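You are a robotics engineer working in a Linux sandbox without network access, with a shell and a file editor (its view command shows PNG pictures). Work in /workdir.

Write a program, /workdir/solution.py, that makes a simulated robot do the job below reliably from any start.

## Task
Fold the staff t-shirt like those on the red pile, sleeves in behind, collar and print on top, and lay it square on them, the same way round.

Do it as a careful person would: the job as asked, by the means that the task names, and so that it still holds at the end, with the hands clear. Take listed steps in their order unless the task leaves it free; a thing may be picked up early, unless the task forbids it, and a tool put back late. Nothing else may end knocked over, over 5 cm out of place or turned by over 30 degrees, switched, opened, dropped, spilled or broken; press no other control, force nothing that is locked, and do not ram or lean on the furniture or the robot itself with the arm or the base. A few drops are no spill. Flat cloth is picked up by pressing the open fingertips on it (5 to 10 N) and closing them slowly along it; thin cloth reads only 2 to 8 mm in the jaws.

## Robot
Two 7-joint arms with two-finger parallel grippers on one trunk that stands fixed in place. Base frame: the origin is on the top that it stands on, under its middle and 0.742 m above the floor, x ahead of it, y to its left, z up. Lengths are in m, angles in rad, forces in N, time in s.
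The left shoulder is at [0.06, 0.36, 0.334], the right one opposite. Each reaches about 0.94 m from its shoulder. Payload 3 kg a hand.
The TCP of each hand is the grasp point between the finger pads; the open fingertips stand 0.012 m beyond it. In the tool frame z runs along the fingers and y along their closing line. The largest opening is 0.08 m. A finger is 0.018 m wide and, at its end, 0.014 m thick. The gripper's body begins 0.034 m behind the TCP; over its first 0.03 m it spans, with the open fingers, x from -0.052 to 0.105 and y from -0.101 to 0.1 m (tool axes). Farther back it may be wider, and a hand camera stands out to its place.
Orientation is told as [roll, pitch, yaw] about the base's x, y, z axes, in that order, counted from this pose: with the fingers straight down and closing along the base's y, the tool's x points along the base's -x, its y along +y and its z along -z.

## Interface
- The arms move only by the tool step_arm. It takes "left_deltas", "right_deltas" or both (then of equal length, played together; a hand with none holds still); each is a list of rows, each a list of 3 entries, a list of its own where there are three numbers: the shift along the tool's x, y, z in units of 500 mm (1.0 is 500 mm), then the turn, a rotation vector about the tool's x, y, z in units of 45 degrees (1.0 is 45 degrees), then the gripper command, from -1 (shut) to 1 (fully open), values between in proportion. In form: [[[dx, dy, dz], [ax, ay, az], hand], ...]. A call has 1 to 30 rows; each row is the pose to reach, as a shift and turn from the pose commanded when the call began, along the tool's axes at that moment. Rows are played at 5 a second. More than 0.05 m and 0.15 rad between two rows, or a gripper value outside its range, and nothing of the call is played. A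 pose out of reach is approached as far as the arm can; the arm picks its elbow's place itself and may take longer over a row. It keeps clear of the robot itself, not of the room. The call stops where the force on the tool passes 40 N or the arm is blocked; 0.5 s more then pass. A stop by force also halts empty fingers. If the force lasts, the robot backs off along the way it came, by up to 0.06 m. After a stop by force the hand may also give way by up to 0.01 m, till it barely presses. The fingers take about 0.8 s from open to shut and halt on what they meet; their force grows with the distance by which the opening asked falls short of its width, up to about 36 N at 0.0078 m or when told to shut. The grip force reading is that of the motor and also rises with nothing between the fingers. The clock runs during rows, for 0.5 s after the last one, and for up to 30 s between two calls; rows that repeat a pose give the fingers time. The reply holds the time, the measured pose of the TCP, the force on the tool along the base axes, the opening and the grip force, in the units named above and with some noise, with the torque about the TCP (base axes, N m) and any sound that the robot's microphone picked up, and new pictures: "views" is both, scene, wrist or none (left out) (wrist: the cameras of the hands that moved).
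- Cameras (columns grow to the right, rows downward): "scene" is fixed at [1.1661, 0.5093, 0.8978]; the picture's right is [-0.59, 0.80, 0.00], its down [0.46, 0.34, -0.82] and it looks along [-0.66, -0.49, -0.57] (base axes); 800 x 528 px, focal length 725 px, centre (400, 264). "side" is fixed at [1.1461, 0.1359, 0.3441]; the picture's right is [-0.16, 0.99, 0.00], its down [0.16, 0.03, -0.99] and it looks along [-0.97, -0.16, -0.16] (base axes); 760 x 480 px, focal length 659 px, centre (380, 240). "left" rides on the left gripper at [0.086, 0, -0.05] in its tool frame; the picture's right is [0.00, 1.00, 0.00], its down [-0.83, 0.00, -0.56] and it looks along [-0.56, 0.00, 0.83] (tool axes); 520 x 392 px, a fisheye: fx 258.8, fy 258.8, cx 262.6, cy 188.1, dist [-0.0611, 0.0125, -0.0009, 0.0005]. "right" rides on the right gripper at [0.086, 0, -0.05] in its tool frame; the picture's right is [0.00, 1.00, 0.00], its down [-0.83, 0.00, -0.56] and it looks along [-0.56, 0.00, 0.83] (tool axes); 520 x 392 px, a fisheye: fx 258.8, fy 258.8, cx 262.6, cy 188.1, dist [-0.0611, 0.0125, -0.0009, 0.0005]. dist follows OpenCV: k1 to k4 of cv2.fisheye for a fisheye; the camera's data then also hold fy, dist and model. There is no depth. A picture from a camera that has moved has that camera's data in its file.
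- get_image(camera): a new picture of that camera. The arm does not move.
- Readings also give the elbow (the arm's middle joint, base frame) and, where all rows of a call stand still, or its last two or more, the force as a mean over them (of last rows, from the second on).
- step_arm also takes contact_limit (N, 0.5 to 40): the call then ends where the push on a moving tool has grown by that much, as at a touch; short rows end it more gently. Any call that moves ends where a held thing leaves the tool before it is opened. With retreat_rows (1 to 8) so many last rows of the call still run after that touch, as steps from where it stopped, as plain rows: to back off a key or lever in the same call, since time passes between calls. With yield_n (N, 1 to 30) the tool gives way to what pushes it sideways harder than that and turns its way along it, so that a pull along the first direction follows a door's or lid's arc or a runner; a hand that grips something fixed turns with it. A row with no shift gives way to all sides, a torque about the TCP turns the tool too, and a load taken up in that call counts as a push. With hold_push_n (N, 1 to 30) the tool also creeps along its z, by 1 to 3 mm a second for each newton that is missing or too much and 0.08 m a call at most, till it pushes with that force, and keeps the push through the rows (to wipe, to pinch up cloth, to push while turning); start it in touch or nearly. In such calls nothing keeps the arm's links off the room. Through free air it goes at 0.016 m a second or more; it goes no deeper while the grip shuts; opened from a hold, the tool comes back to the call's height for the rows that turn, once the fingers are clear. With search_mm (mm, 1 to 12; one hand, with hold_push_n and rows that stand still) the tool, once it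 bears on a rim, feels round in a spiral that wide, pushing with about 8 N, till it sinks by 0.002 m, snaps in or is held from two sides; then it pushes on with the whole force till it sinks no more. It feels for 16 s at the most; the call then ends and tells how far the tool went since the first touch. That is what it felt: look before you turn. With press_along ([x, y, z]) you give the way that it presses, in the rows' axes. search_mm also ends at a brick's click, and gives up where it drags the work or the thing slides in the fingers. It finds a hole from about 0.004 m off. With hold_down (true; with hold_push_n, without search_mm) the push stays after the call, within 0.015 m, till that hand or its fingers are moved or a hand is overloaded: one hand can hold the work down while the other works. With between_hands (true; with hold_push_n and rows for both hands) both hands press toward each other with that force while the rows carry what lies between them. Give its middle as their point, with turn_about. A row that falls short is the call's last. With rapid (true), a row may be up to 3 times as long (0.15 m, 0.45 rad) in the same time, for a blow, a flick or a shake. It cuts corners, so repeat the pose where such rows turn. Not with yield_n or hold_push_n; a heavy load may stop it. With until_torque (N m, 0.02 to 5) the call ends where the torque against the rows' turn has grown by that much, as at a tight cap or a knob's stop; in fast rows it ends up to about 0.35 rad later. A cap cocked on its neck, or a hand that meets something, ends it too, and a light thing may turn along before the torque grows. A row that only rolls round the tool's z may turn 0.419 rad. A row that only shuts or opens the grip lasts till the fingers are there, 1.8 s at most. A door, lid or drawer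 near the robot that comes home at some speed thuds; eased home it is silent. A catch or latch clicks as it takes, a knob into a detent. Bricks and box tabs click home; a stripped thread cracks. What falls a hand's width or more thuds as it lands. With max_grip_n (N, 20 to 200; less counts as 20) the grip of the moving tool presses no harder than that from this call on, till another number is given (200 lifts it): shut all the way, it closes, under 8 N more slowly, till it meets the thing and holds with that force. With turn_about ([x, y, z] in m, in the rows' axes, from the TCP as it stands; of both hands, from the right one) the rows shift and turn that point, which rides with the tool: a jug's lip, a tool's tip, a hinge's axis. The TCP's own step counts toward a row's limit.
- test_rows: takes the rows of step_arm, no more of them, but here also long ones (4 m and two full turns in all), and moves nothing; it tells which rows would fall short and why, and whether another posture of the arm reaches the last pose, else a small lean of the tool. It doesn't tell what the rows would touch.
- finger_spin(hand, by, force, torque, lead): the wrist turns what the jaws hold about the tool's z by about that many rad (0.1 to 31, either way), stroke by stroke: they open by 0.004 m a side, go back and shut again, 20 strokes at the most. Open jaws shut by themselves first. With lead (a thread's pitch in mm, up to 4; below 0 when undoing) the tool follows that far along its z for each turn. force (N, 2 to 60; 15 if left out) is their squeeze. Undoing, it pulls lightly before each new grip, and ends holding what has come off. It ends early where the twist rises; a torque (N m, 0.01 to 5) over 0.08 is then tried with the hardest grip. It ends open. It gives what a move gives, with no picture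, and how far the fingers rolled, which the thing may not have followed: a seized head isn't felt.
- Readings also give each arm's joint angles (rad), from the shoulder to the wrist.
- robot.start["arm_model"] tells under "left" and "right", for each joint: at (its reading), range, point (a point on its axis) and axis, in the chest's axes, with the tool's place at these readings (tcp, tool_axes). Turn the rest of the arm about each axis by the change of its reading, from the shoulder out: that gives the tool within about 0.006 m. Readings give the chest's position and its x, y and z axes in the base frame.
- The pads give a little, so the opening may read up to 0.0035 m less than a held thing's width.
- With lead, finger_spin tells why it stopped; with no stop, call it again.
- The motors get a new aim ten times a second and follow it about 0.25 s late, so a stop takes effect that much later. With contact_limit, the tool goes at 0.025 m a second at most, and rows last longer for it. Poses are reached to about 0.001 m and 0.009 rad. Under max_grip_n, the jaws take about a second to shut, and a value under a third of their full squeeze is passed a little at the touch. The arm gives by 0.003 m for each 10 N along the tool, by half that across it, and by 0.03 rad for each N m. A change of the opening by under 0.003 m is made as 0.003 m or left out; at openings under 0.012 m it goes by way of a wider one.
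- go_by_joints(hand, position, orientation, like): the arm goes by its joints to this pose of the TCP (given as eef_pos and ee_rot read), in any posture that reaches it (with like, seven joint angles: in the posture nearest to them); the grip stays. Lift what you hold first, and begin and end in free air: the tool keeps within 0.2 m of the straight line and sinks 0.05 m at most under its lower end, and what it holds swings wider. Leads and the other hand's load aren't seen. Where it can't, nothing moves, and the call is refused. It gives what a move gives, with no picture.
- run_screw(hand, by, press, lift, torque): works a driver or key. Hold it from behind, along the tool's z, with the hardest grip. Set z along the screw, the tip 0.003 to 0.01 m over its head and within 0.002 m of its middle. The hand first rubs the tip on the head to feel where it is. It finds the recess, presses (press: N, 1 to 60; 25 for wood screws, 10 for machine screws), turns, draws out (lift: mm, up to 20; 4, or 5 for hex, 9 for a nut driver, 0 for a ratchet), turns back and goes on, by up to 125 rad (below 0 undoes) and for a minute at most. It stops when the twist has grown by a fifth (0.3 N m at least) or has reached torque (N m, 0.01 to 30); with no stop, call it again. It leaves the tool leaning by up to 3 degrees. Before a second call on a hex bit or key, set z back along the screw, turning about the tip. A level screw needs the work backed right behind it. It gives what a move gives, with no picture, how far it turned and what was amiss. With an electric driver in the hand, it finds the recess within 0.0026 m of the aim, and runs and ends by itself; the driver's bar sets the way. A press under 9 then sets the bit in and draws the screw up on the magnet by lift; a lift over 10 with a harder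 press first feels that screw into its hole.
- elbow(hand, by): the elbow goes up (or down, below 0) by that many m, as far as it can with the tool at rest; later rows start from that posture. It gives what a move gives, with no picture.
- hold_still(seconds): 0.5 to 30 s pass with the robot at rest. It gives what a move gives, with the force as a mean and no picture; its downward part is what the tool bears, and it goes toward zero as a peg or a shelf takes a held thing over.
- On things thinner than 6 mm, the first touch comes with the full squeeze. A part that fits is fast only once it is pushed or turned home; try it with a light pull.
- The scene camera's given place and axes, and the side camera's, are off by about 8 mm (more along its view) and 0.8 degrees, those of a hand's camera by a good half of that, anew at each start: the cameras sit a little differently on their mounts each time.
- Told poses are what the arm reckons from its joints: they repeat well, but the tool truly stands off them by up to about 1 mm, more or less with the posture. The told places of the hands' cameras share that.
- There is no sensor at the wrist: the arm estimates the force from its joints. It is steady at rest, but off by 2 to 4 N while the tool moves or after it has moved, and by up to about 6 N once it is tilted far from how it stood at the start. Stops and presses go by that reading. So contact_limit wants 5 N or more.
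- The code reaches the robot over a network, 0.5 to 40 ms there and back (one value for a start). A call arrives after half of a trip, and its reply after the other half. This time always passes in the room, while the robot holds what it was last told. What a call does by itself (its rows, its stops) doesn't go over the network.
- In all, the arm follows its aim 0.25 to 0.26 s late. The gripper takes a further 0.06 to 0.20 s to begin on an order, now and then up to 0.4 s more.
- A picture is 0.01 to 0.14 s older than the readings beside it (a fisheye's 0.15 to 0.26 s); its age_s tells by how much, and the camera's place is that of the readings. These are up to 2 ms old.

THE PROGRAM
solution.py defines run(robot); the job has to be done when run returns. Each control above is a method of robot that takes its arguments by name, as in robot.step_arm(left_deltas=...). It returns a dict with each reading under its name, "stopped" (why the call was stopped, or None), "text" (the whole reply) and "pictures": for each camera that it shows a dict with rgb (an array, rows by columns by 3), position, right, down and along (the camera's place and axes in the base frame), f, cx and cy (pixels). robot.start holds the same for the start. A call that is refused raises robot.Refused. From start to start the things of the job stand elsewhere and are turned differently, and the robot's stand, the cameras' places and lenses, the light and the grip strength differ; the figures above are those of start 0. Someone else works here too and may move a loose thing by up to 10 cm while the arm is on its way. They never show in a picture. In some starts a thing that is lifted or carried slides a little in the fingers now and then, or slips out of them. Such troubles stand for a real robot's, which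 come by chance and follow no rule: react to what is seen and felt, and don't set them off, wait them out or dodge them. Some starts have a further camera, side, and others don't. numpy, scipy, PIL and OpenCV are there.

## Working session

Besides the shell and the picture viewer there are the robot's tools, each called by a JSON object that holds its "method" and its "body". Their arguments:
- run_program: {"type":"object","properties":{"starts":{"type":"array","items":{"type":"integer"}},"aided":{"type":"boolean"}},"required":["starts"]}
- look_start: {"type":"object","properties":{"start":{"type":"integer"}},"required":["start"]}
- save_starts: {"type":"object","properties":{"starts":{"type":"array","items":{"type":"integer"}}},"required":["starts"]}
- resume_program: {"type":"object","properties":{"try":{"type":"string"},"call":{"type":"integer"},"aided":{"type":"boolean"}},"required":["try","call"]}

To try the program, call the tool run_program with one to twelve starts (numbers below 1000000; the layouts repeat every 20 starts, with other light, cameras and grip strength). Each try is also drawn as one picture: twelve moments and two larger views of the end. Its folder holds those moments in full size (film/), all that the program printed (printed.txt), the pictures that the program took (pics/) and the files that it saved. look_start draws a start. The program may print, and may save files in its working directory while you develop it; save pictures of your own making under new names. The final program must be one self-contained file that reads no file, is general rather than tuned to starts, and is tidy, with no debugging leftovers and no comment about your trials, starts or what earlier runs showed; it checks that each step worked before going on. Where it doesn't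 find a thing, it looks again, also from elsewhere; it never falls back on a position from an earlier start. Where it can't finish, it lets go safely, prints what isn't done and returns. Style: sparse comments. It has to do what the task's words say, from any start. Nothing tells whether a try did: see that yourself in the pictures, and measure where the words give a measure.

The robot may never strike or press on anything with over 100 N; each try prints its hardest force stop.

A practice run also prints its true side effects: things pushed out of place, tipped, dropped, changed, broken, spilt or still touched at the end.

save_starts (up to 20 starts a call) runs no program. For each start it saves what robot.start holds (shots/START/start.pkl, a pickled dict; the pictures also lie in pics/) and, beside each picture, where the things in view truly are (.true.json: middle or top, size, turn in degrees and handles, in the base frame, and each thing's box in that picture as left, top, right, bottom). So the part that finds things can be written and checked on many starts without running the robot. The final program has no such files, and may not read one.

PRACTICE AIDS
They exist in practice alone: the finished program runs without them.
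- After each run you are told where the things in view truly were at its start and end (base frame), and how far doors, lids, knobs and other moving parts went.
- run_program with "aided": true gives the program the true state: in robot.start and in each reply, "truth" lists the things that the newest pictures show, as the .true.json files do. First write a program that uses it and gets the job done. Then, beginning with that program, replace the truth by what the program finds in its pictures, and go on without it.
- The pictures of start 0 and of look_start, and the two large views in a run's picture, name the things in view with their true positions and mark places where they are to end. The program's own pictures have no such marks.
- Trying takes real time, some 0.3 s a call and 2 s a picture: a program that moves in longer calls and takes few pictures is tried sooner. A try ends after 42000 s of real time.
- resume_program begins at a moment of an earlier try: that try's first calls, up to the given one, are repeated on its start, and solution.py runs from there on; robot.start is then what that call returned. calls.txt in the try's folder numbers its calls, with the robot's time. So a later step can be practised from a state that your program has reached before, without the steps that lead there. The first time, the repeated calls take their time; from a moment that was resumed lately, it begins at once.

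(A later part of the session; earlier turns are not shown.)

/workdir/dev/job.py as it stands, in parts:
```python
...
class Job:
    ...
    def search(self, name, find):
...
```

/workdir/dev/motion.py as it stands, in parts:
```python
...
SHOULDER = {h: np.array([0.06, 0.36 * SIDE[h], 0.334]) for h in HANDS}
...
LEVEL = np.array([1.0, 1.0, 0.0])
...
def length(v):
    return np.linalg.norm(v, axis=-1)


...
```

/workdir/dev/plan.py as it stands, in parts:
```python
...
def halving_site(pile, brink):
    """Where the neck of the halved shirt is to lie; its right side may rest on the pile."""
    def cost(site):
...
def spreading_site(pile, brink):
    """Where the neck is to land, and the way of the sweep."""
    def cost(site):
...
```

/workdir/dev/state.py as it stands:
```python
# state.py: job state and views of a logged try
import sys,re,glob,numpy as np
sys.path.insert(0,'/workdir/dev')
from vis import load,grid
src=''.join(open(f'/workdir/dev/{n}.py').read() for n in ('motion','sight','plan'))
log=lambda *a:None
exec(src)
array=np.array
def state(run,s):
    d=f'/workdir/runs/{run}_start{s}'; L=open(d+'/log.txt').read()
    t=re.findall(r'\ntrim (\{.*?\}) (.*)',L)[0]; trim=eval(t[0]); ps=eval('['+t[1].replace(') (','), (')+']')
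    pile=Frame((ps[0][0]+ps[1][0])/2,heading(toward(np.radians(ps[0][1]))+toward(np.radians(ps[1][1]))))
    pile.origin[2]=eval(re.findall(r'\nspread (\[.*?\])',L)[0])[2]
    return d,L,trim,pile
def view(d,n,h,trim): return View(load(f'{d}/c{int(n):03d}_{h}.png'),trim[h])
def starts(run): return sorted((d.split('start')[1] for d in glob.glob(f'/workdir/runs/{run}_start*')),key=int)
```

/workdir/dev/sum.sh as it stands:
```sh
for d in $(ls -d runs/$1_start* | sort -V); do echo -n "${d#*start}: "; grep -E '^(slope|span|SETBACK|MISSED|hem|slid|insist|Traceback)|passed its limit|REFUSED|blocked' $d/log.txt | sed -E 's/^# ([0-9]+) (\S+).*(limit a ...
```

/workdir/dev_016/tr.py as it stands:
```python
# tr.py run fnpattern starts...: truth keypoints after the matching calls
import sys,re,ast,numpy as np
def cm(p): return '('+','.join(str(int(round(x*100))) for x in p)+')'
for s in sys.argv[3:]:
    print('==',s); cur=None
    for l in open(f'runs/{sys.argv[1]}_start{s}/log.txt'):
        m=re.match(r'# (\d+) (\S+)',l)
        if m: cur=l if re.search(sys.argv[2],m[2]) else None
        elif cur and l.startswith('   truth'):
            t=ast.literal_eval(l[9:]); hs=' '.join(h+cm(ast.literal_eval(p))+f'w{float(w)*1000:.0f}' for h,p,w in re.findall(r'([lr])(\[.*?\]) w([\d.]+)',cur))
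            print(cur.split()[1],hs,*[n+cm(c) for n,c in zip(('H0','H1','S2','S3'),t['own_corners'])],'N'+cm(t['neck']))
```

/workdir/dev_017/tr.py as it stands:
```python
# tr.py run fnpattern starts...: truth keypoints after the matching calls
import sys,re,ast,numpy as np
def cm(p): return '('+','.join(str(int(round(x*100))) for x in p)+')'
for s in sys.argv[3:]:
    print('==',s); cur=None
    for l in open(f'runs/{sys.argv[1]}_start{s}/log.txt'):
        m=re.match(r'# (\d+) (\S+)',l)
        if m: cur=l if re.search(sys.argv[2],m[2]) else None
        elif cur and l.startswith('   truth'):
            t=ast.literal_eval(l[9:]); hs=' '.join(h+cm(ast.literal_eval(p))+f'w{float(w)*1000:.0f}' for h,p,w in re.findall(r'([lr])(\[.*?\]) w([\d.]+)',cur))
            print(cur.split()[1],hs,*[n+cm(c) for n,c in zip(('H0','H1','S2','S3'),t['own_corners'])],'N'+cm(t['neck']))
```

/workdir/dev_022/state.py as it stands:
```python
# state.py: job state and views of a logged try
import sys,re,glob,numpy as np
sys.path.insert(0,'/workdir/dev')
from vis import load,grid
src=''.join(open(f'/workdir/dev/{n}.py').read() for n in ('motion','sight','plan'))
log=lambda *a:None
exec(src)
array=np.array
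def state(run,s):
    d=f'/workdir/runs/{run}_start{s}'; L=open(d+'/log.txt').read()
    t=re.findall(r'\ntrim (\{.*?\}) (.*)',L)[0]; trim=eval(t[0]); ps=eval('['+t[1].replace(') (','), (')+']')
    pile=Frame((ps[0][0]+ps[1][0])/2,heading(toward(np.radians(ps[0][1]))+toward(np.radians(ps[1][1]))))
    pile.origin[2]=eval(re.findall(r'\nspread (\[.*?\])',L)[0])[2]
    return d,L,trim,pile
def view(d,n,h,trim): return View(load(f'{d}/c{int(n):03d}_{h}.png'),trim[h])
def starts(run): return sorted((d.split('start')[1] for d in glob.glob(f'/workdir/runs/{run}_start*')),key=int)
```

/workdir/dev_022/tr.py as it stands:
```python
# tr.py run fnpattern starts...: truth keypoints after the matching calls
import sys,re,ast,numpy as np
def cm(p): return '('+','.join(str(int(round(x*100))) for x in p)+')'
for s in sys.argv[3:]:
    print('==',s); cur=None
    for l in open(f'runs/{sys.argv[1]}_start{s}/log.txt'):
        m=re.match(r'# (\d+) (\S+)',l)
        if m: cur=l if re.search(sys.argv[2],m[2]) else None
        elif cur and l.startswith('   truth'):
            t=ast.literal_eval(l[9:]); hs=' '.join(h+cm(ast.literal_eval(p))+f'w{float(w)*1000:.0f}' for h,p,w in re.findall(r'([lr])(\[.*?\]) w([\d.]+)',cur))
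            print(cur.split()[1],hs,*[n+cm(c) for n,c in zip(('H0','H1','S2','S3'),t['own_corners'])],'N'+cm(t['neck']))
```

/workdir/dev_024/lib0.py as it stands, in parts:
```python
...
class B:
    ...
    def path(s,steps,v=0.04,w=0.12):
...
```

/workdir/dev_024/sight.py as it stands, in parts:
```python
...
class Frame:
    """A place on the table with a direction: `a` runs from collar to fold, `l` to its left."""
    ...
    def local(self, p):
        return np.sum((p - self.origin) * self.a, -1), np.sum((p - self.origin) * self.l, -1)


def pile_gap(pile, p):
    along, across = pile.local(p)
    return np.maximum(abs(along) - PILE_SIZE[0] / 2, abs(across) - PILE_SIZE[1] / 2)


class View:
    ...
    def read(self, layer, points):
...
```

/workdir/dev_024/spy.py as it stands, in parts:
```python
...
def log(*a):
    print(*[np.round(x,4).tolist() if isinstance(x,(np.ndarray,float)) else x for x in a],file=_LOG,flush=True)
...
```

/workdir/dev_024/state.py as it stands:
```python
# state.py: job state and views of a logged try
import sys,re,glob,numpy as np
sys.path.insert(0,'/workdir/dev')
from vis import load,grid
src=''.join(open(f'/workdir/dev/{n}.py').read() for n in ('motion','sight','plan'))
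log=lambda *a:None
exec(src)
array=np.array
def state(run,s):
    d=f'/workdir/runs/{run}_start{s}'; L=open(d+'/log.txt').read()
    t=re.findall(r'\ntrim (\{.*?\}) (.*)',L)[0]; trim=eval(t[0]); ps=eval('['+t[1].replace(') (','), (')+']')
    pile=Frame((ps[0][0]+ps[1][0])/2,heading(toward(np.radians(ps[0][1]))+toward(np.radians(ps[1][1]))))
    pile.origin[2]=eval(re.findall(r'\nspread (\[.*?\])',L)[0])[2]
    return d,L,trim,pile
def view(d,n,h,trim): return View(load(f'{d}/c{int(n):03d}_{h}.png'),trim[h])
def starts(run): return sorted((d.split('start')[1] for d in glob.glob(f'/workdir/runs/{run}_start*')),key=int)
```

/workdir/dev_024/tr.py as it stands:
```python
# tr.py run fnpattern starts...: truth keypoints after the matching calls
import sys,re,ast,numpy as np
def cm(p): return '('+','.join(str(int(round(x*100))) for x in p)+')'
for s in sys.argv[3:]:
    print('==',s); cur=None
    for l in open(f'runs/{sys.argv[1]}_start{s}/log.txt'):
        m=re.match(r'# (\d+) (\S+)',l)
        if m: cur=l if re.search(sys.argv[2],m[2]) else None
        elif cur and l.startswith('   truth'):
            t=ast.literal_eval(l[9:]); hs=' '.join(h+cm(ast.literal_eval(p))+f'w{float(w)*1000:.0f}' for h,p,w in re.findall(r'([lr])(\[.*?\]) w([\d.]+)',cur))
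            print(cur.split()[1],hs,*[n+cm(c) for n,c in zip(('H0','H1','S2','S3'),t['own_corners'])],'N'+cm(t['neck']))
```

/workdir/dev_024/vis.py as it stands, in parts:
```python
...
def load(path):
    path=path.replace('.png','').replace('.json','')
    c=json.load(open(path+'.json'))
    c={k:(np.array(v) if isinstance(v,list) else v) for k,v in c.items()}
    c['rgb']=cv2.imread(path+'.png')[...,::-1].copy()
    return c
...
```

View /workdir/v/a.jpg

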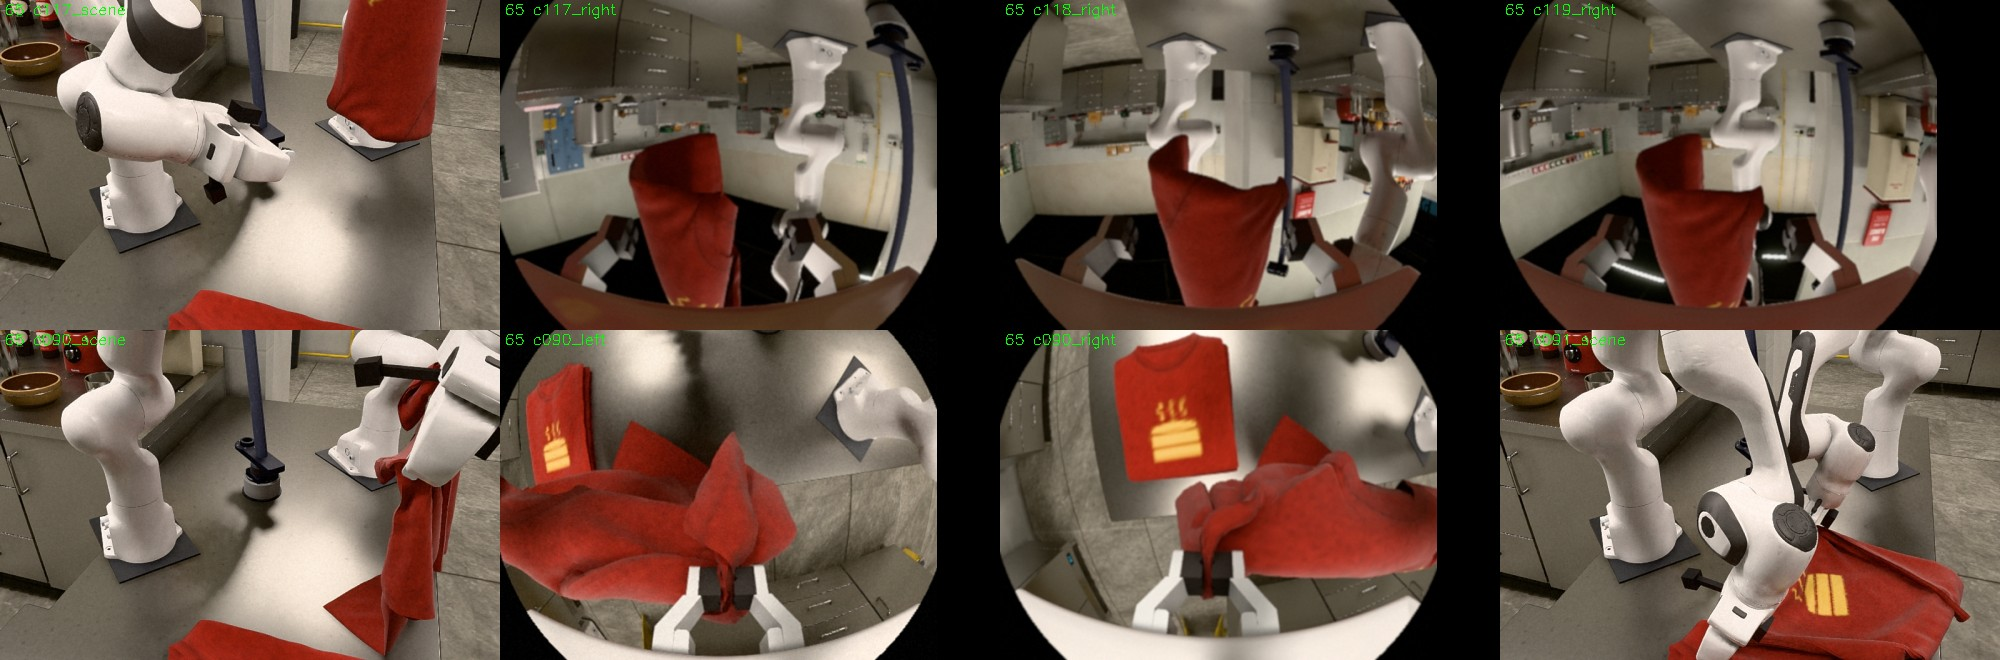

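View /workdir/v/b.jpg

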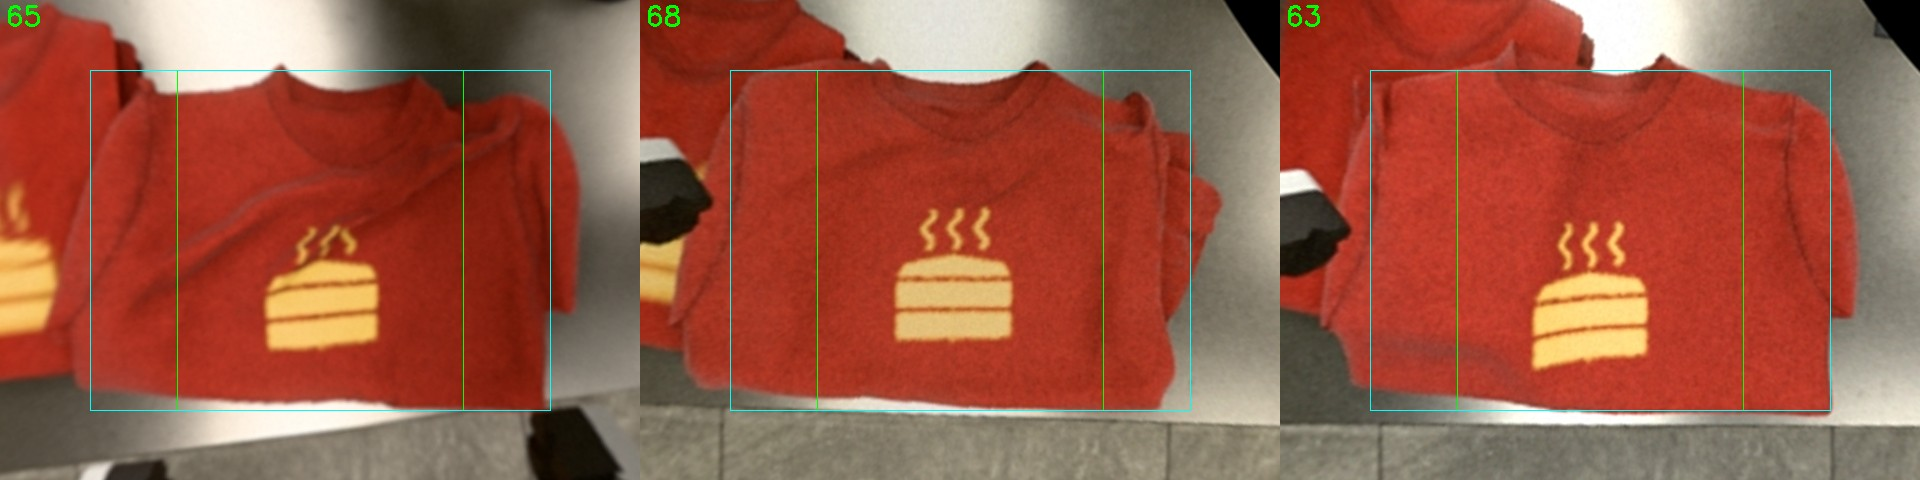

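```bash
cd /workdir
python3 dev/rec.py 027 62:0 62:1 62:2 62:3 65:0 65:1 75:1 75:3; cat dev/rec.py | head -20
```

```text
# rec.py run start:k ... : k-th collar look (rectified), with true keypoints
import sys,re,glob; sys.path.insert(0,'dev')
from vis import *; from ortho import ortho; from pick import *
run=sys.argv[1]; ims=[]
for sk in sys.argv[2:]:
    s,k=sk.split(':'); d=f'runs/{run}_start{s}'; L=open(d+'/log.txt').read()
    m=list(re.finditer(r'\nspread (\[.*?\]) (\S+)',L))[int(k)]; o=np.array(eval(m[1])); a=np.radians(float(m[2]))
    n=int(re.search(r'# (\d+) look/photo',L[m.end():])[1]); f=f'{d}/c{n:03d}_right.png'
    A=np.array([np.cos(a),np.sin(a),0]); l=np.array([-A[1],A[0],0]); c=o+.14*A-.04*l; res=.0017
    im=ortho(f,c,a,o[2]+.004,(.28,.42),res)
    px=lambda p:(int(((np.array(p)-c)@l+.42)/res),int(((np.array(p)-c)@A+.28)/res))
    t=at(f)
    for nme,p in zip(('H0','H1','S2','S3','N'),t['own_corners']+[t['neck']]): cv2.circle(im,px(p),2,(0,255,255),-1); cv2.putText(im,nme,px(p),0,.4,(0,255,255),1)
    cv2.putText(im,sk,(5,25),0,.8,(0,255,0),2); ims.append(im)
cv2.imwrite('v/a.jpg',grid(ims,4)[...,::-1],[1,90])
```

View /workdir/v/a.jpg

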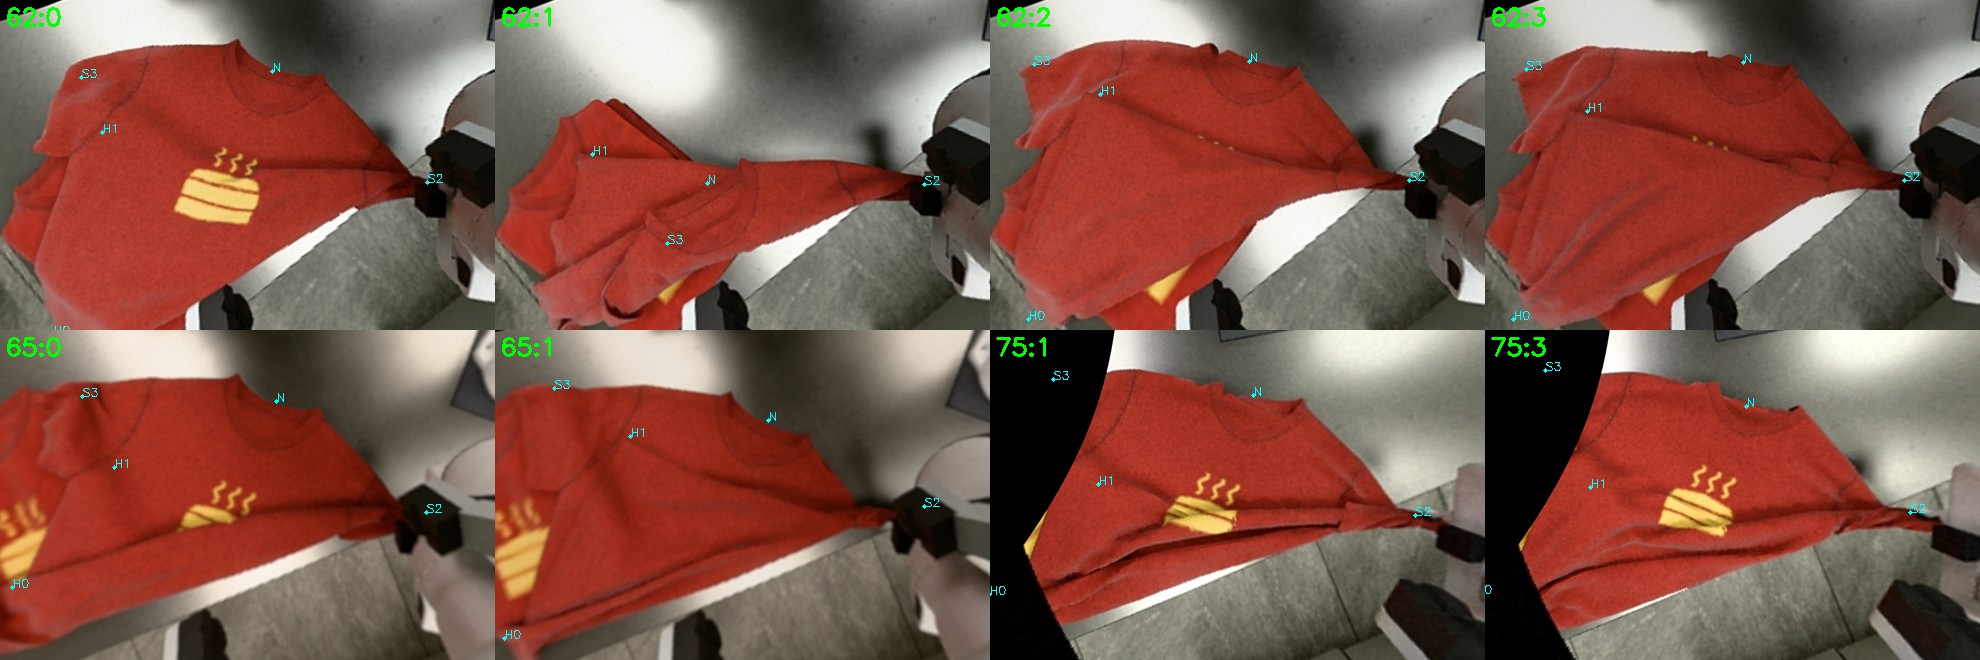

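```bash
cd /workdir && grep '   truth' runs/027_start63/log.txt | tail -1; python3 - <<'E'
import json,re,ast
for t in json.load(open('shots/3/pics/000_scene.true.json'))['things']:
    if t['name'].startswith('folded'): print(t)
for s in '61 62 63 67 68 69 70 75 77 78 117'.split():
    L=open(f'runs/027_start{s}/log.txt').read(); L=L[:L.index('middle of the pile')]
    t=ast.literal_eval(re.findall(r'   truth (.*)',L)[-1]); P=ast.literal_eval(re.findall(r'   pile (.*)',L)[-1])
    print(s,{k:v for k,v in t.items() if k not in('name','corners','own_corners','neck','centre','box')},P['yaw'])
E
tail -12 runs/027_start63/printed.txt | cut -c1-400
```

```text
   truth {'name': 'staff t-shirt', 'centre': [0.356, -0.168, 0.048], 'corners': [[0.18, -0.301, 0.046], [0.511, -0.3, 0.053], [0.514, -0.033, 0.058], [0.198, -0.029, 0.053]], 'top_z': 0.074, 'own_corners': [[0.223, -0.178, 0.037], [0.24, -0.138, 0.038], [0.293, -0.199, 0.056], [0.304, -0.107, 0.037]], 'lies_open': 0.29, 'neck': [0.175, -0.162, 0.038]}
{'name': 'folded staff t-shirt', 'centre': [0.36, -0.266, 0.024], 'size': [0.286, 0.372, 0.02], 'yaw': 89.0, 'tilt': 0, 'foot_top_z': [0.014, 0.034], 'box': [185, 364, 459, 528]}
{'name': 'folded staff t-shirt', 'centre': [0.365, -0.26, 0.004], 'size': [0.286, 0.372, 0.02], 'yaw': 86.0, 'tilt': 0, 'foot_top_z': [-0.005, 0.014], 'box': [382, 378, 414, 442]}
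61 {'top_z': 0.07, 'lies_open': 0.3} 82.0
62 {'top_z': 0.077, 'lies_open': 0.29} 153.0
63 {'top_z': 0.074, 'lies_open': 0.29} 89.0
67 {'top_z': 0.075, 'lies_open': 0.29} 154.0
68 {'top_z': 0.072, 'lies_open': 0.29} 89.0
69 {'top_z': 0.066, 'lies_open': 0.3} 81.0
70 {'top_z': 0.074, 'lies_open': 0.28} 136.0
75 {'top_z': 0.065, 'lies_open': 0.29} 118.0
77 {'top_z': 0.074, 'lies_open': 0.29} 131.0
78 {'top_z': 0.073, 'lies_open': 0.3} 128.0
117 {'top_z': 0.066, 'lies_open': 0.29} 131.0
```

```bash
cd /workdir && sh dev/sum.sh 024 | cut -c1-200 | grep -B1 SB | cut -c1-150; python3 dev/rec.py 024 $(for d in runs/024_start*; do n=$(grep -c '^spread' $d/log.txt); [ $n -gt 1 ] && echo ${d#*start}:1; done)
```

```text
43: span .6852;slope .419;span .7142;slope .4444;span .7166;slope .4052;hem [.047, .206];[.0, .0];[.0002, .005];.007;!!84 fold_shirt/lay_on_pile limit
   SB 0 stopped in row 1 (left hand): the force on the tool passed its;
   SB 1 the shirt is not in view;
   SB 2 the shirt is not in view;
   SB 3 the shirt is not in view;
44: span .7076;slope .4251;span .7433;slope .3871;span .7426;slope .398;hem [.039, .21];[.0, .0];[.0093, .0026];.01;!!80 fold_shirt/lay_on_pile limit 
   SB 0 stopped in row 1 (left hand): the force on the tool passed its;
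   SB 1 the shirt is not in view;
   SB 2 the shirt is not in view;
   SB 3 the shirt is not in view;
45: span .6971;slope .4076;span .7058;slope .3916;span .7054;slope .3857;hem [.053, .238];[.0, .0];[.0032, .0086];.003;
   SB 0 FORCED the halved shirt is not as long as the pile;span .3986;span .7366;slope .0598;Traceback (most recent call last):;
48: span .7033;slope .4199;span .7231;slope .0662;span .7222;slope .4115;hem [.052, .242];[.0, .0];[.0043, .0075];.003;
   SB 0 FORCED the halved shirt is not as long as the pile;span .4528;span .7318;slope -.0068;Traceback (most recent call last):;
49: span .7012;slope .4014;span .7053;slope .3875;span .716;slope .4007;hem [.084, .222];[.012, .0];[.008, .0075];.013;[.005, .0015];[.016, .012, .014
   SB 0 FORCED the shirt sticks out over the pile;span .4481;span .7231;slope .3079;Traceback (most recent call last):;
--
53: span .6982;slope .4078;span .7054;slope .4341;span .706;slope .37;hem [.064, .228];[.0, .0];[.0013, .0024];.002;[.0021, .0097];[.005, .01, .0015, 
   SB 0 FORCED the shirt sticks out over the pile;span .4369;span .7413;slope .3219;MISSED left;Traceback (most recent call last):;
56: span .7105;slope .4421;span .7197;slope .403;span .7151;slope .4145;hem [.072, .212];[.0, .0];[.0042, .02];.007;[.0164, .0151];[.006, .007, -.0055
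   SB 0 FORCED the shirt sticks out over the pile;MISSED right;span .4288;span .746;
   SB 1 the shirt did not spread out;span .747;slope .1799;Traceback (most recent call last):;
57: span .7134;slope .5179;span .7281;slope .4415;span .7297;slope .4095;hem [.065, .228];[.0, .0];[.0009, .0031];.011;!!92 fold_shirt/pat_corners lim
   SB 0 the shirt sticks out over the pile;MISSED right;span .6316;span .7013;
   SB 1 the shirt did not spread out;span .6669;
   SB 2 the shirt did not spread out;span .6777;
   SB 3 the shirt did not spread out;
```

View /workdir/v/a.jpg

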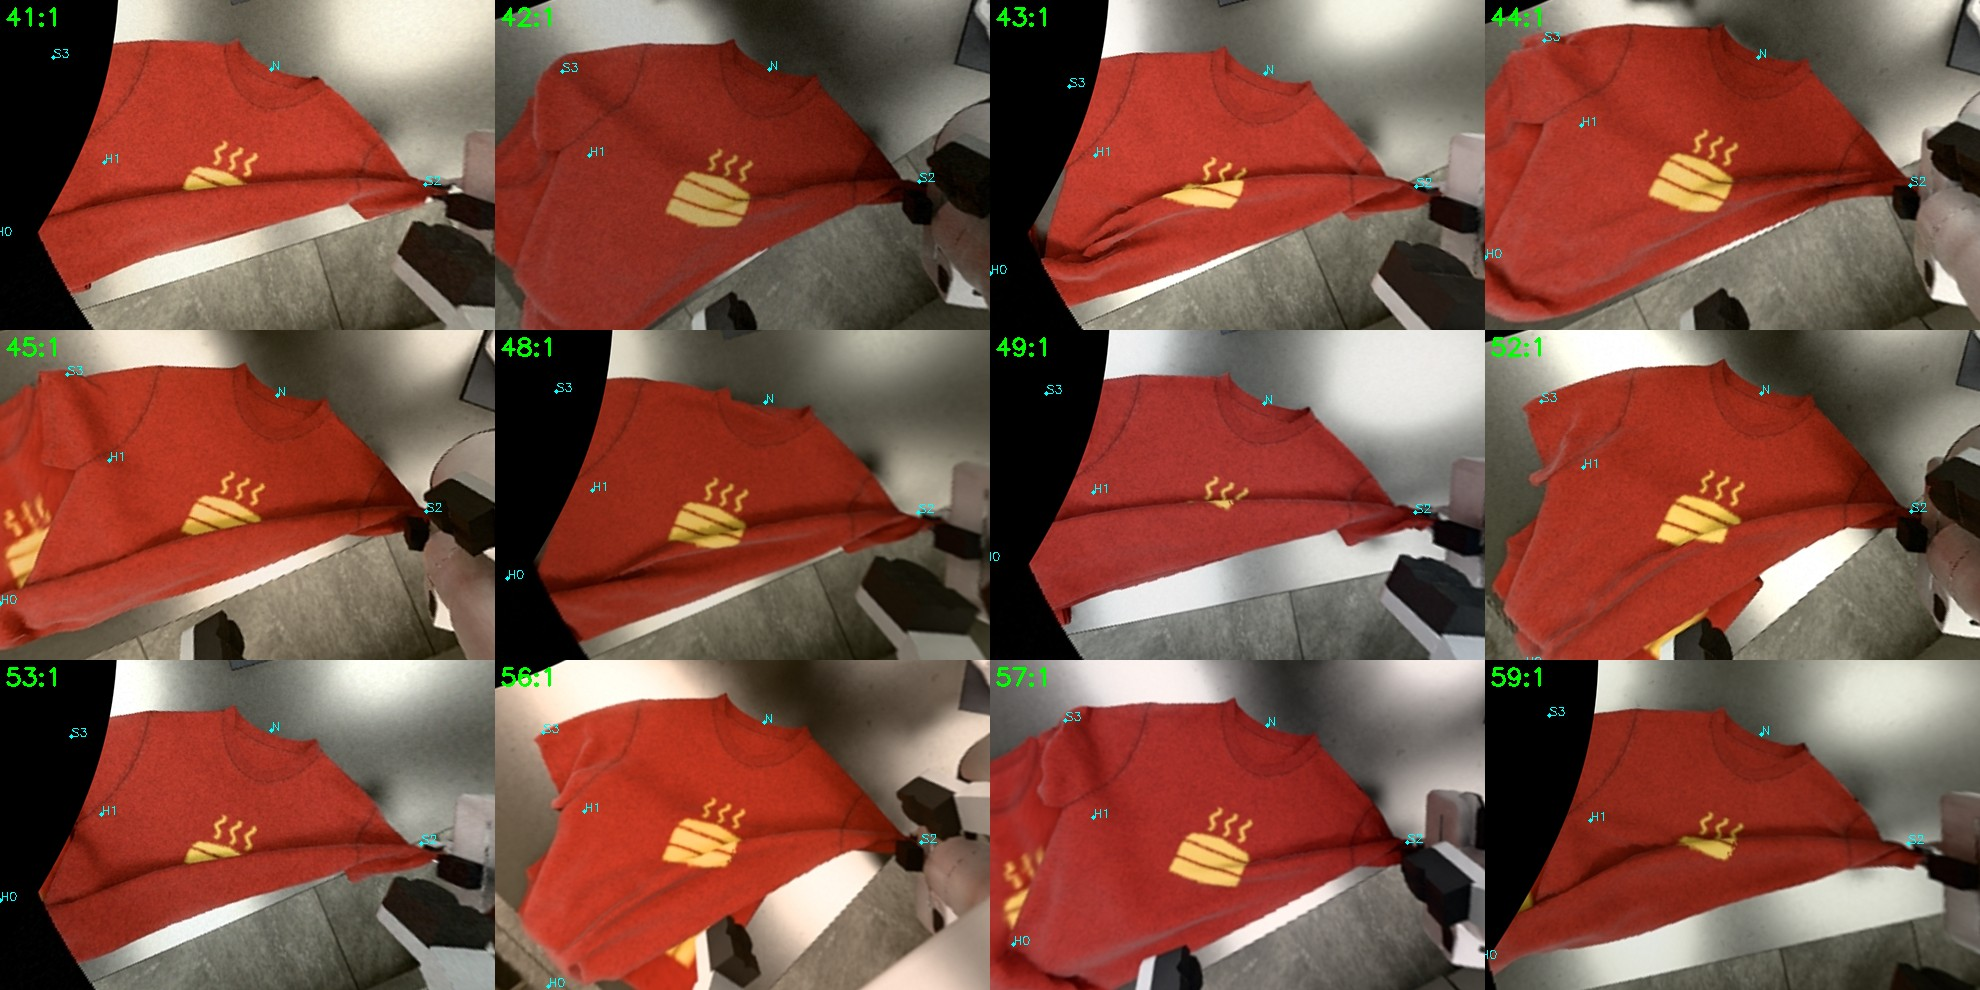

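```bash
cd /workdir && python3 dev/rec.py 024 45:3 48:3 49:3 53:3 56:3 56:4 57:3 57:4; python3 -c "
import cv2; i=cv2.imread('v/a.jpg'); cv2.imwrite('v/a.jpg',cv2.resize(i,None,fx=.75,fy=.75))"; for s in 45 48 49 53 56; do python3 dev/tr.py 024 'take_diagonal/hang|hand_over' $s | tail -4; echo; done; for s in 62 65 75; do python3 dev/tr.py 027 'take_diagonal/hang|hand_over' $s | sed -n 3,6p; echo; done
```

```text
76 r(38,0,104)w6 H0(43,-2,82) H1(39,-6,71) S2(34,-1,62) S3(49,1,81) N(45,5,84)
86 l(38,13,75)w2 r(38,-13,52)w5 H0(32,-14,26) H1(39,3,23) S2(38,16,72) S3(33,-22,24) N(38,3,39)
87 r(38,-13,52)w80 H0(38,27,-1) H1(36,9,21) S2(39,16,72) S3(38,30,7) N(42,10,37)
89 l(38,0,104)w2 H0(41,-3,27) H1(45,7,52) S2(38,-3,101) S3(42,-8,35) N(35,5,68)

76 r(38,0,104)w4 H0(44,-3,82) H1(39,-1,64) S2(39,6,58) S3(47,4,91) N(42,4,80)
86 l(38,15,77)w4 r(38,-15,51)w4 H0(35,-10,26) H1(40,12,44) S2(38,17,74) S3(38,-26,26) N(38,6,40)
87 r(38,-15,51)w80 H0(39,14,0) H1(38,6,23) S2(38,17,74) S3(42,24,8) N(40,6,40)
89 l(38,0,104)w4 H0(42,-3,28) H1(46,-7,52) S2(39,-3,104) S3(37,-3,36) N(47,7,69)

106 r(38,0,104)w6 H0(48,0,87) H1(42,4,67) S2(42,7,58) S3(45,4,84) N(44,1,81)
116 l(38,15,76)w3 r(38,-15,51)w6 H0(35,-11,29) H1(41,11,69) S2(38,17,78) S3(37,-22,27) N(39,6,43)
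117 r(38,-15,51)w80 H0(27,16,0) H1(47,12,26) S2(38,17,78) S3(44,32,12) N(41,12,43)
119 l(38,0,104)w3 H0(41,6,29) H1(32,2,53) S2(36,1,103) S3(47,-5,38) N(37,6,71)

105 r(38,0,104)w5 H0(48,-2,84) H1(38,-3,66) S2(34,4,59) S3(47,5,83) N(44,5,82)
115 l(38,15,76)w2 r(38,-15,51)w5 H0(34,-17,26) H1(36,11,24) S2(38,16,74) S3(37,-19,26) N(37,5,41)
116 r(38,-15,51)w80 H0(36,28,1) H1(48,20,24) S2(38,16,74) S3(30,30,10) N(45,19,41)
118 l(38,0,104)w2 H0(39,-3,27) H1(39,2,50) S2(38,-2,104) S3(42,-8,36) N(33,4,70)

115 l(38,14,76)w3 r(38,-14,52)w4 H0(40,-8,23) H1(38,11,22) S2(38,16,74) S3(36,-18,24) N(37,6,40)
116 r(38,-14,52)w80 H0(41,16,0) H1(49,6,23) S2(38,16,74) S3(33,20,7) N(47,13,41)
118 l(38,0,104)w3 H0(39,-1,26) H1(40,7,49) S2(38,-2,103) S3(42,-7,35) N(31,1,69)
138 l(38,0,104)w4 H0(40,-5,26) H1(32,6,50) S2(38,0,104) S3(47,2,36) N(39,-8,70)

88 r(38,0,104)w4 H0(49,3,83) H1(38,-6,69) S2(38,-2,59) S3(42,4,82) N(46,2,82)
98 l(38,14,76)w2 r(38,-14,52)w4 H0(36,-20,27) H1(34,8,23) S2(39,16,74) S3(38,-14,26) N(37,5,41)
99 r(38,-14,52)w80 H0(38,23,1) H1(50,12,23) S2(39,16,74) S3(33,26,9) N(45,13,41)
101 l(38,0,104)w2 H0(39,-2,28) H1(32,0,50) S2(38,-3,103) S3(42,-8,36) N(29,-2,70)

50 r(38,0,104)w7 H0(44,-4,85) H1(41,2,66) S2(35,-3,57) S3(48,2,86) N(43,8,82)
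60 l(38,15,77)w3 r(38,-15,51)w6 H0(36,-19,27) H1(40,11,25) S2(39,17,74) S3(38,-21,27) N(37,6,43)
61 r(38,-15,51)w80 H0(44,7,1) H1(44,9,25) S2(39,17,74) S3(35,10,9) N(45,7,43)
63 l(38,0,104)w3 H0(35,-1,28) H1(33,0,52) S2(38,-3,103) S3(42,-7,37) N(34,4,71)

54 r(38,0,104)w5 H0(45,-4,86) H1(41,-2,66) S2(38,2,57) S3(47,-1,85) N(44,0,81)
64 l(38,16,77)w2 r(38,-15,51)w5 H0(32,-18,28) H1(39,16,36) S2(38,17,78) S3(36,-20,27) N(38,6,44)
65 r(38,-15,51)w80 H0(39,26,0) H1(42,13,22) S2(38,17,78) S3(49,33,13) N(42,12,43)
67 l(38,0,104)w2 H0(35,2,26) H1(47,5,50) S2(36,0,103) S3(35,3,36) N(47,9,70)
```

View /workdir/v/a.jpg

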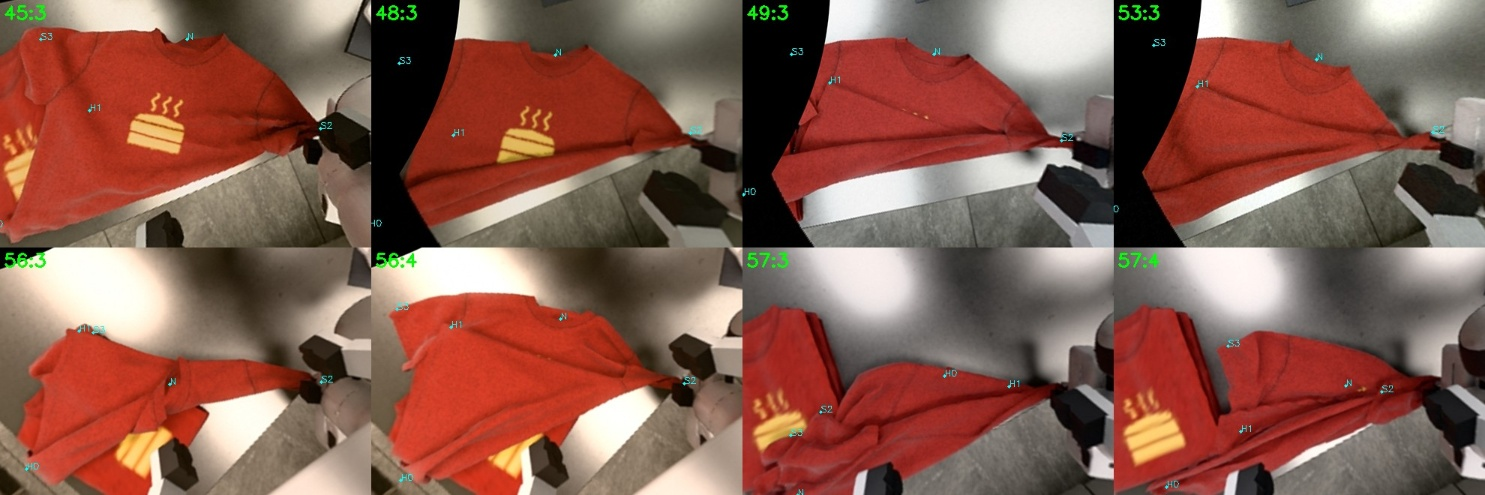

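```bash
cd /workdir && python3 - <<'E'
import re,ast,numpy as np,glob
for d in sorted(glob.glob('runs/02[47]_start*')):
    P=None;out={}
    for blk in re.split(r'\n(?=# \d+)',open(d+'/log.txt').read())[1:]:
        fn=blk.split()[2]
        p=re.search(r'   pile (.*)',blk); t=re.search(r'   truth (.*)',blk)
        if p: P=ast.literal_eval(p[1])
        if not P: P=ast.literal_eval(re.search(r'   pile (.*)',open(d+'/log.txt').read())[1])
        if t:
            t=ast.literal_eval(t[1])
            a=np.radians(P['yaw']-90); R=np.array([[np.cos(a),np.sin(a),0],[-np.sin(a),np.cos(a),0],[0,0,1]])
            c=[100*(R@(np.array(p)-P['centre'])-[0,0,.01]) for p in t['corners']]; c.sort(key=lambda q:np.arctan2(q[1],q[0]))
            s=' '.join('%3.0f,%3.0f,%3.1f'%tuple(q) for q in c)+' T%.1f'%(100*(t['top_z']-P['centre'][2]-.01))
            if fn.startswith('pat_corners/look'): out.setdefault('a',s)
        if 'middle of the pile' in blk: out['b']=s; break
    if len(out)==2: print(d[5:].replace('_start',' '),out['a'],' | ',out['b'])
E
```

```text
024 41 -18,-11,0.8  16,-13,2.1  18, 13,1.6 -15, 14,-0.1 T4.5  |  -18,-11,0.8  16,-13,1.9  18, 13,1.1 -15, 14,-0.4 T4.3
024 42 -17,-12,2.5  17,-11,3.2  18, 13,2.4 -15, 13,0.7 T4.7  |  -17,-12,1.4  17,-12,2.1  18, 13,1.8 -15, 13,0.5 T3.6
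024 49 -16,-13,1.2  17,-13,2.7  18, 14,2.1 -17, 14,0.1 T4.5  |  -16,-13,1.1  17,-13,1.7  18, 14,1.3 -17, 14,0.1 T3.8
024 52 -17,-14,0.9  17,-11,2.3  18, 13,1.4 -16, 15,1.0 T4.8  |  -17,-14,0.8  17,-11,1.5  18, 13,1.1 -16, 15,0.7 T4.2
024 53 -16,-14,0.9  18,-12,3.4  18, 13,1.8 -16, 14,1.4 T4.5  |  -16,-14,0.8  18,-13,1.6  18, 13,1.1 -16, 13,1.2 T3.6
024 56 -17,-15,0.5  15,-11,2.5  18, 13,2.0 -16, 14,1.5 T4.5  |  -18,-14,-0.0  15,-12,1.9  18, 14,0.8 -16, 14,-0.2 T3.4
024 57 -16,-12,1.2  20, -5,2.3  18, 14,1.7 -16, 14,0.6 T6.0  |  -16,-12,0.9  20, -5,2.3  18, 14,0.9 -16, 13,0.9 T6.0
024 59 -18,-12,1.5  17,-11,2.3  17, 13,2.6 -16, 13,1.5 T4.1  |  -18,-12,1.5  17,-11,2.4  17, 13,2.1 -16, 13,0.9 T3.6
027 117 -15,-15,1.4  19,-12,2.5  16, 14,3.2 -15, 14,0.3 T4.4  |  -15,-15,0.8  19,-12,1.1  16, 14,1.0 -15, 14,0.3 T3.3
027 61 -17,-15,0.6  17,-15,2.2  17, 13,2.8 -15, 13,0.7 T3.9  |  -17,-15,0.6  17,-15,1.7  18, 12,1.6 -16, 13,0.7 T3.4
027 62 -16,-13,0.9  16,-10,2.2  18, 14,3.1 -16, 15,1.4 T5.5  |  -16,-13,-0.1  17,-10,1.2  18, 14,1.8 -16, 15,1.0 T4.3
027 63 -16,-14,1.0  17,-13,3.0  17, 14,2.7 -15, 13,1.0 T3.9  |  -16,-14,1.0  17,-13,1.7  17, 14,2.2 -15, 14,1.7 T3.8
027 67 -16,-14,0.8  19, -9,2.9  18, 13,2.5 -15, 15,2.0 T4.6  |  -16,-14,0.7  19, -9,2.5  18, 13,1.6 -15, 14,1.2 T4.4
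027 68 -17,-12,0.7  16,-13,2.4  16, 12,2.4 -15, 13,1.5 T5.0  |  -17,-12,0.6  16,-13,2.4  17, 12,1.8 -14, 15,1.1 T4.0
027 69 -17,-14,0.7  17,-13,3.1  17, 13,2.9 -16, 14,0.4 T4.4  |  -17,-14,0.7  17,-13,2.2  18, 13,2.0 -16, 14,0.5 T3.6
027 70 -17,-12,1.0  18,-10,2.3  19, 13,1.8 -16, 14,0.5 T4.4  |  -17,-13,-0.0  18,-10,1.9  18, 13,1.1 -15, 14,0.2 T4.3
027 75 -15,-13,1.9  18,-12,3.1  19, 13,2.0 -15, 13,2.8 T4.7  |  -15,-13,1.8  18,-13,1.7  19, 13,0.8 -15, 14,1.9 T3.4
027 77 -17,-12,2.0  18,-10,3.8  17, 13,2.0 -16, 14,-0.2 T5.2  |  -17,-12,1.4  18,-10,2.2  17, 13,1.2 -16, 14,-0.2 T4.2
027 78 -15,-14,0.6  20,-12,3.3  17, 14,3.2 -16, 13,0.6 T4.5  |  -15,-14,0.5  20,-12,1.6  18, 14,1.9 -16, 14,0.3 T3.7
```

```bash
cd /workdir && grep -A1 -E '^# 17[5-9] ' runs/027_start62/log.txt | cut -c1-260; cat > dev/t_shift.py <<'E'
import sys,pickle; sys.path.insert(0,'/workdir/dev')
import state
from state import *
G=pickle.load(open('/workdir/dev/geo.pkl','rb'))
old=state.best_site
def bs(cost,deg,h):
    s=old(cost,deg,h); s.cost=float(cost(Frame(s.origin[None],np.array([s.angle])))[0]); return s
state.best_site=bs
for s,(po,pa,bo,ba) in sorted(G.items(),key=lambda k:int(k[0])%20):
    p,b=Frame(po,pa),Frame(bo,ba)
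    R=length((p(.147,-.14)-SHOULDER['left'])*LEVEL)
    if int(s)>=20 and int(s)%20!=17: continue
    out=[]
    for sh in ([0,R-.92] if R>.935 else [0]):
        q=Frame(p(0,sh),pa); r=spreading_site(q,b); h=halving_site(q,b)
        out.append('sh%.2f spr%s %d c%.3f g%.3f m%.3f| half%s %d c%.3f gapN%.2f gapF%.2f'%(sh,np.round(r.origin[:2],2),np.degrees(r.angle),r.cost,pile_gap(q,r(-.048,-.195)),-b.local(r(.138,.188))[0],np.round(h.origin[:2],2),np.degrees(h.angle),h.cost,pile_gap(q,h(0.04)),pile_gap(q,h(.34))))
    print(s,'R%.3f'%R,*out,sep='\n   ' if R>.935 else ' ')
E
python3 dev/t_shift.py
```

```text
# 175 let_go t 442.5 l[0.359, 0.057, 0.427] w0.0023   ['left hand out of reach, approached as far as the arm can: row 1 (row 1: the arm would meet the other arm; short by 0.039 m and 0.105 rad)']
   state ([0.663, -0.677, -0.087, 2.69, 1.19, 0.84, -0.571], [5.2, 7.7, -14.8]) ([0.463, -0.066, 0.274, 1.993, 0.051, 1.653, -0.077], [-5.7, -11.0, 17.3]) real 7.9
--
# 176 let_go t 443.2 l[0.359, 0.057, 0.427] w0.0023   ['left hand out of reach, approached as far as the arm can: row 1 (row 1: the arm would meet the other arm; short by 0.039 m and 0.105 rad)']
   state ([0.663, -0.677, -0.087, 2.69, 1.19, 0.84, -0.571], [5.2, 7.6, -14.7]) ([0.463, -0.066, 0.274, 1.993, 0.051, 1.653, -0.077], [-5.9, -11.0, 17.4]) real 7.7
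--
# 177 let_go t 444.0 l[0.359, 0.057, 0.427] w0.0023   ['left hand out of reach, approached as far as the arm can: row 1 (row 1: the arm would meet the other arm; short by 0.039 m and 0.105 rad)']
   state ([0.663, -0.677, -0.087, 2.69, 1.19, 0.84, -0.571], [5.1, 7.7, -14.9]) ([0.463, -0.066, 0.274, 1.993, 0.051, 1.653, -0.077], [-5.8, -10.8, 17.4]) real 7.6
--
# 178 let_go/set_jaws t 446.6 l[0.365, 0.069, 0.411] w0.0788  stopped in row 1 (right hand): the force on the tool passed its limit at 48 N (the readings are from after the stop) (hand on the other arm); the commanded pose is now the measured one 
   state ([0.642, -0.672, -0.091, 2.712, 1.166, 0.826, -0.588], [2.8, 4.8, -1.8]) ([0.459, -0.11, 0.264, 2.028, 0.079, 1.616, -0.164], [-2.8, -8.7, 8.4]) real 26.4
--
# 179 let_go/set_jaws t 447.4 l[0.365, 0.069, 0.411] w0.0784   
   state ([0.642, -0.672, -0.094, 2.714, 1.169, 0.827, -0.592], [3.5, 4.3, -3.4]) ([0.461, -0.108, 0.267, 2.021, 0.072, 1.627, -0.148], [-2.9, -8.7, 9.8]) real 5.4Traceback (most recent call last):
  File "/workdir/dev/t_shift.py", line 5, in <module>
    old=state.best_site
        ^^^^^^^^^^^^^^^
AttributeError: 'function' object has no attribute 'best_site'
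```

```bash
cd /workdir && sed -i 's/^import state$/import state as S/; s/state\.best_site/S.best_site/' dev/t_shift.py && python3 dev/t_shift.py
```

```text
57
   R1.066
   sh0.00 spr[ 0.32 -0.08] 20 c0.051 g0.119 m0.082| half[ 0.33 -0.24] 59 c0.018 gapN0.17 gapF0.27
   sh0.15 spr[ 0.32 -0.24] 14 c0.106 g0.105 m0.194| half[ 0.28 -0.26] 40 c0.062 gapN0.03 gapF0.02
```

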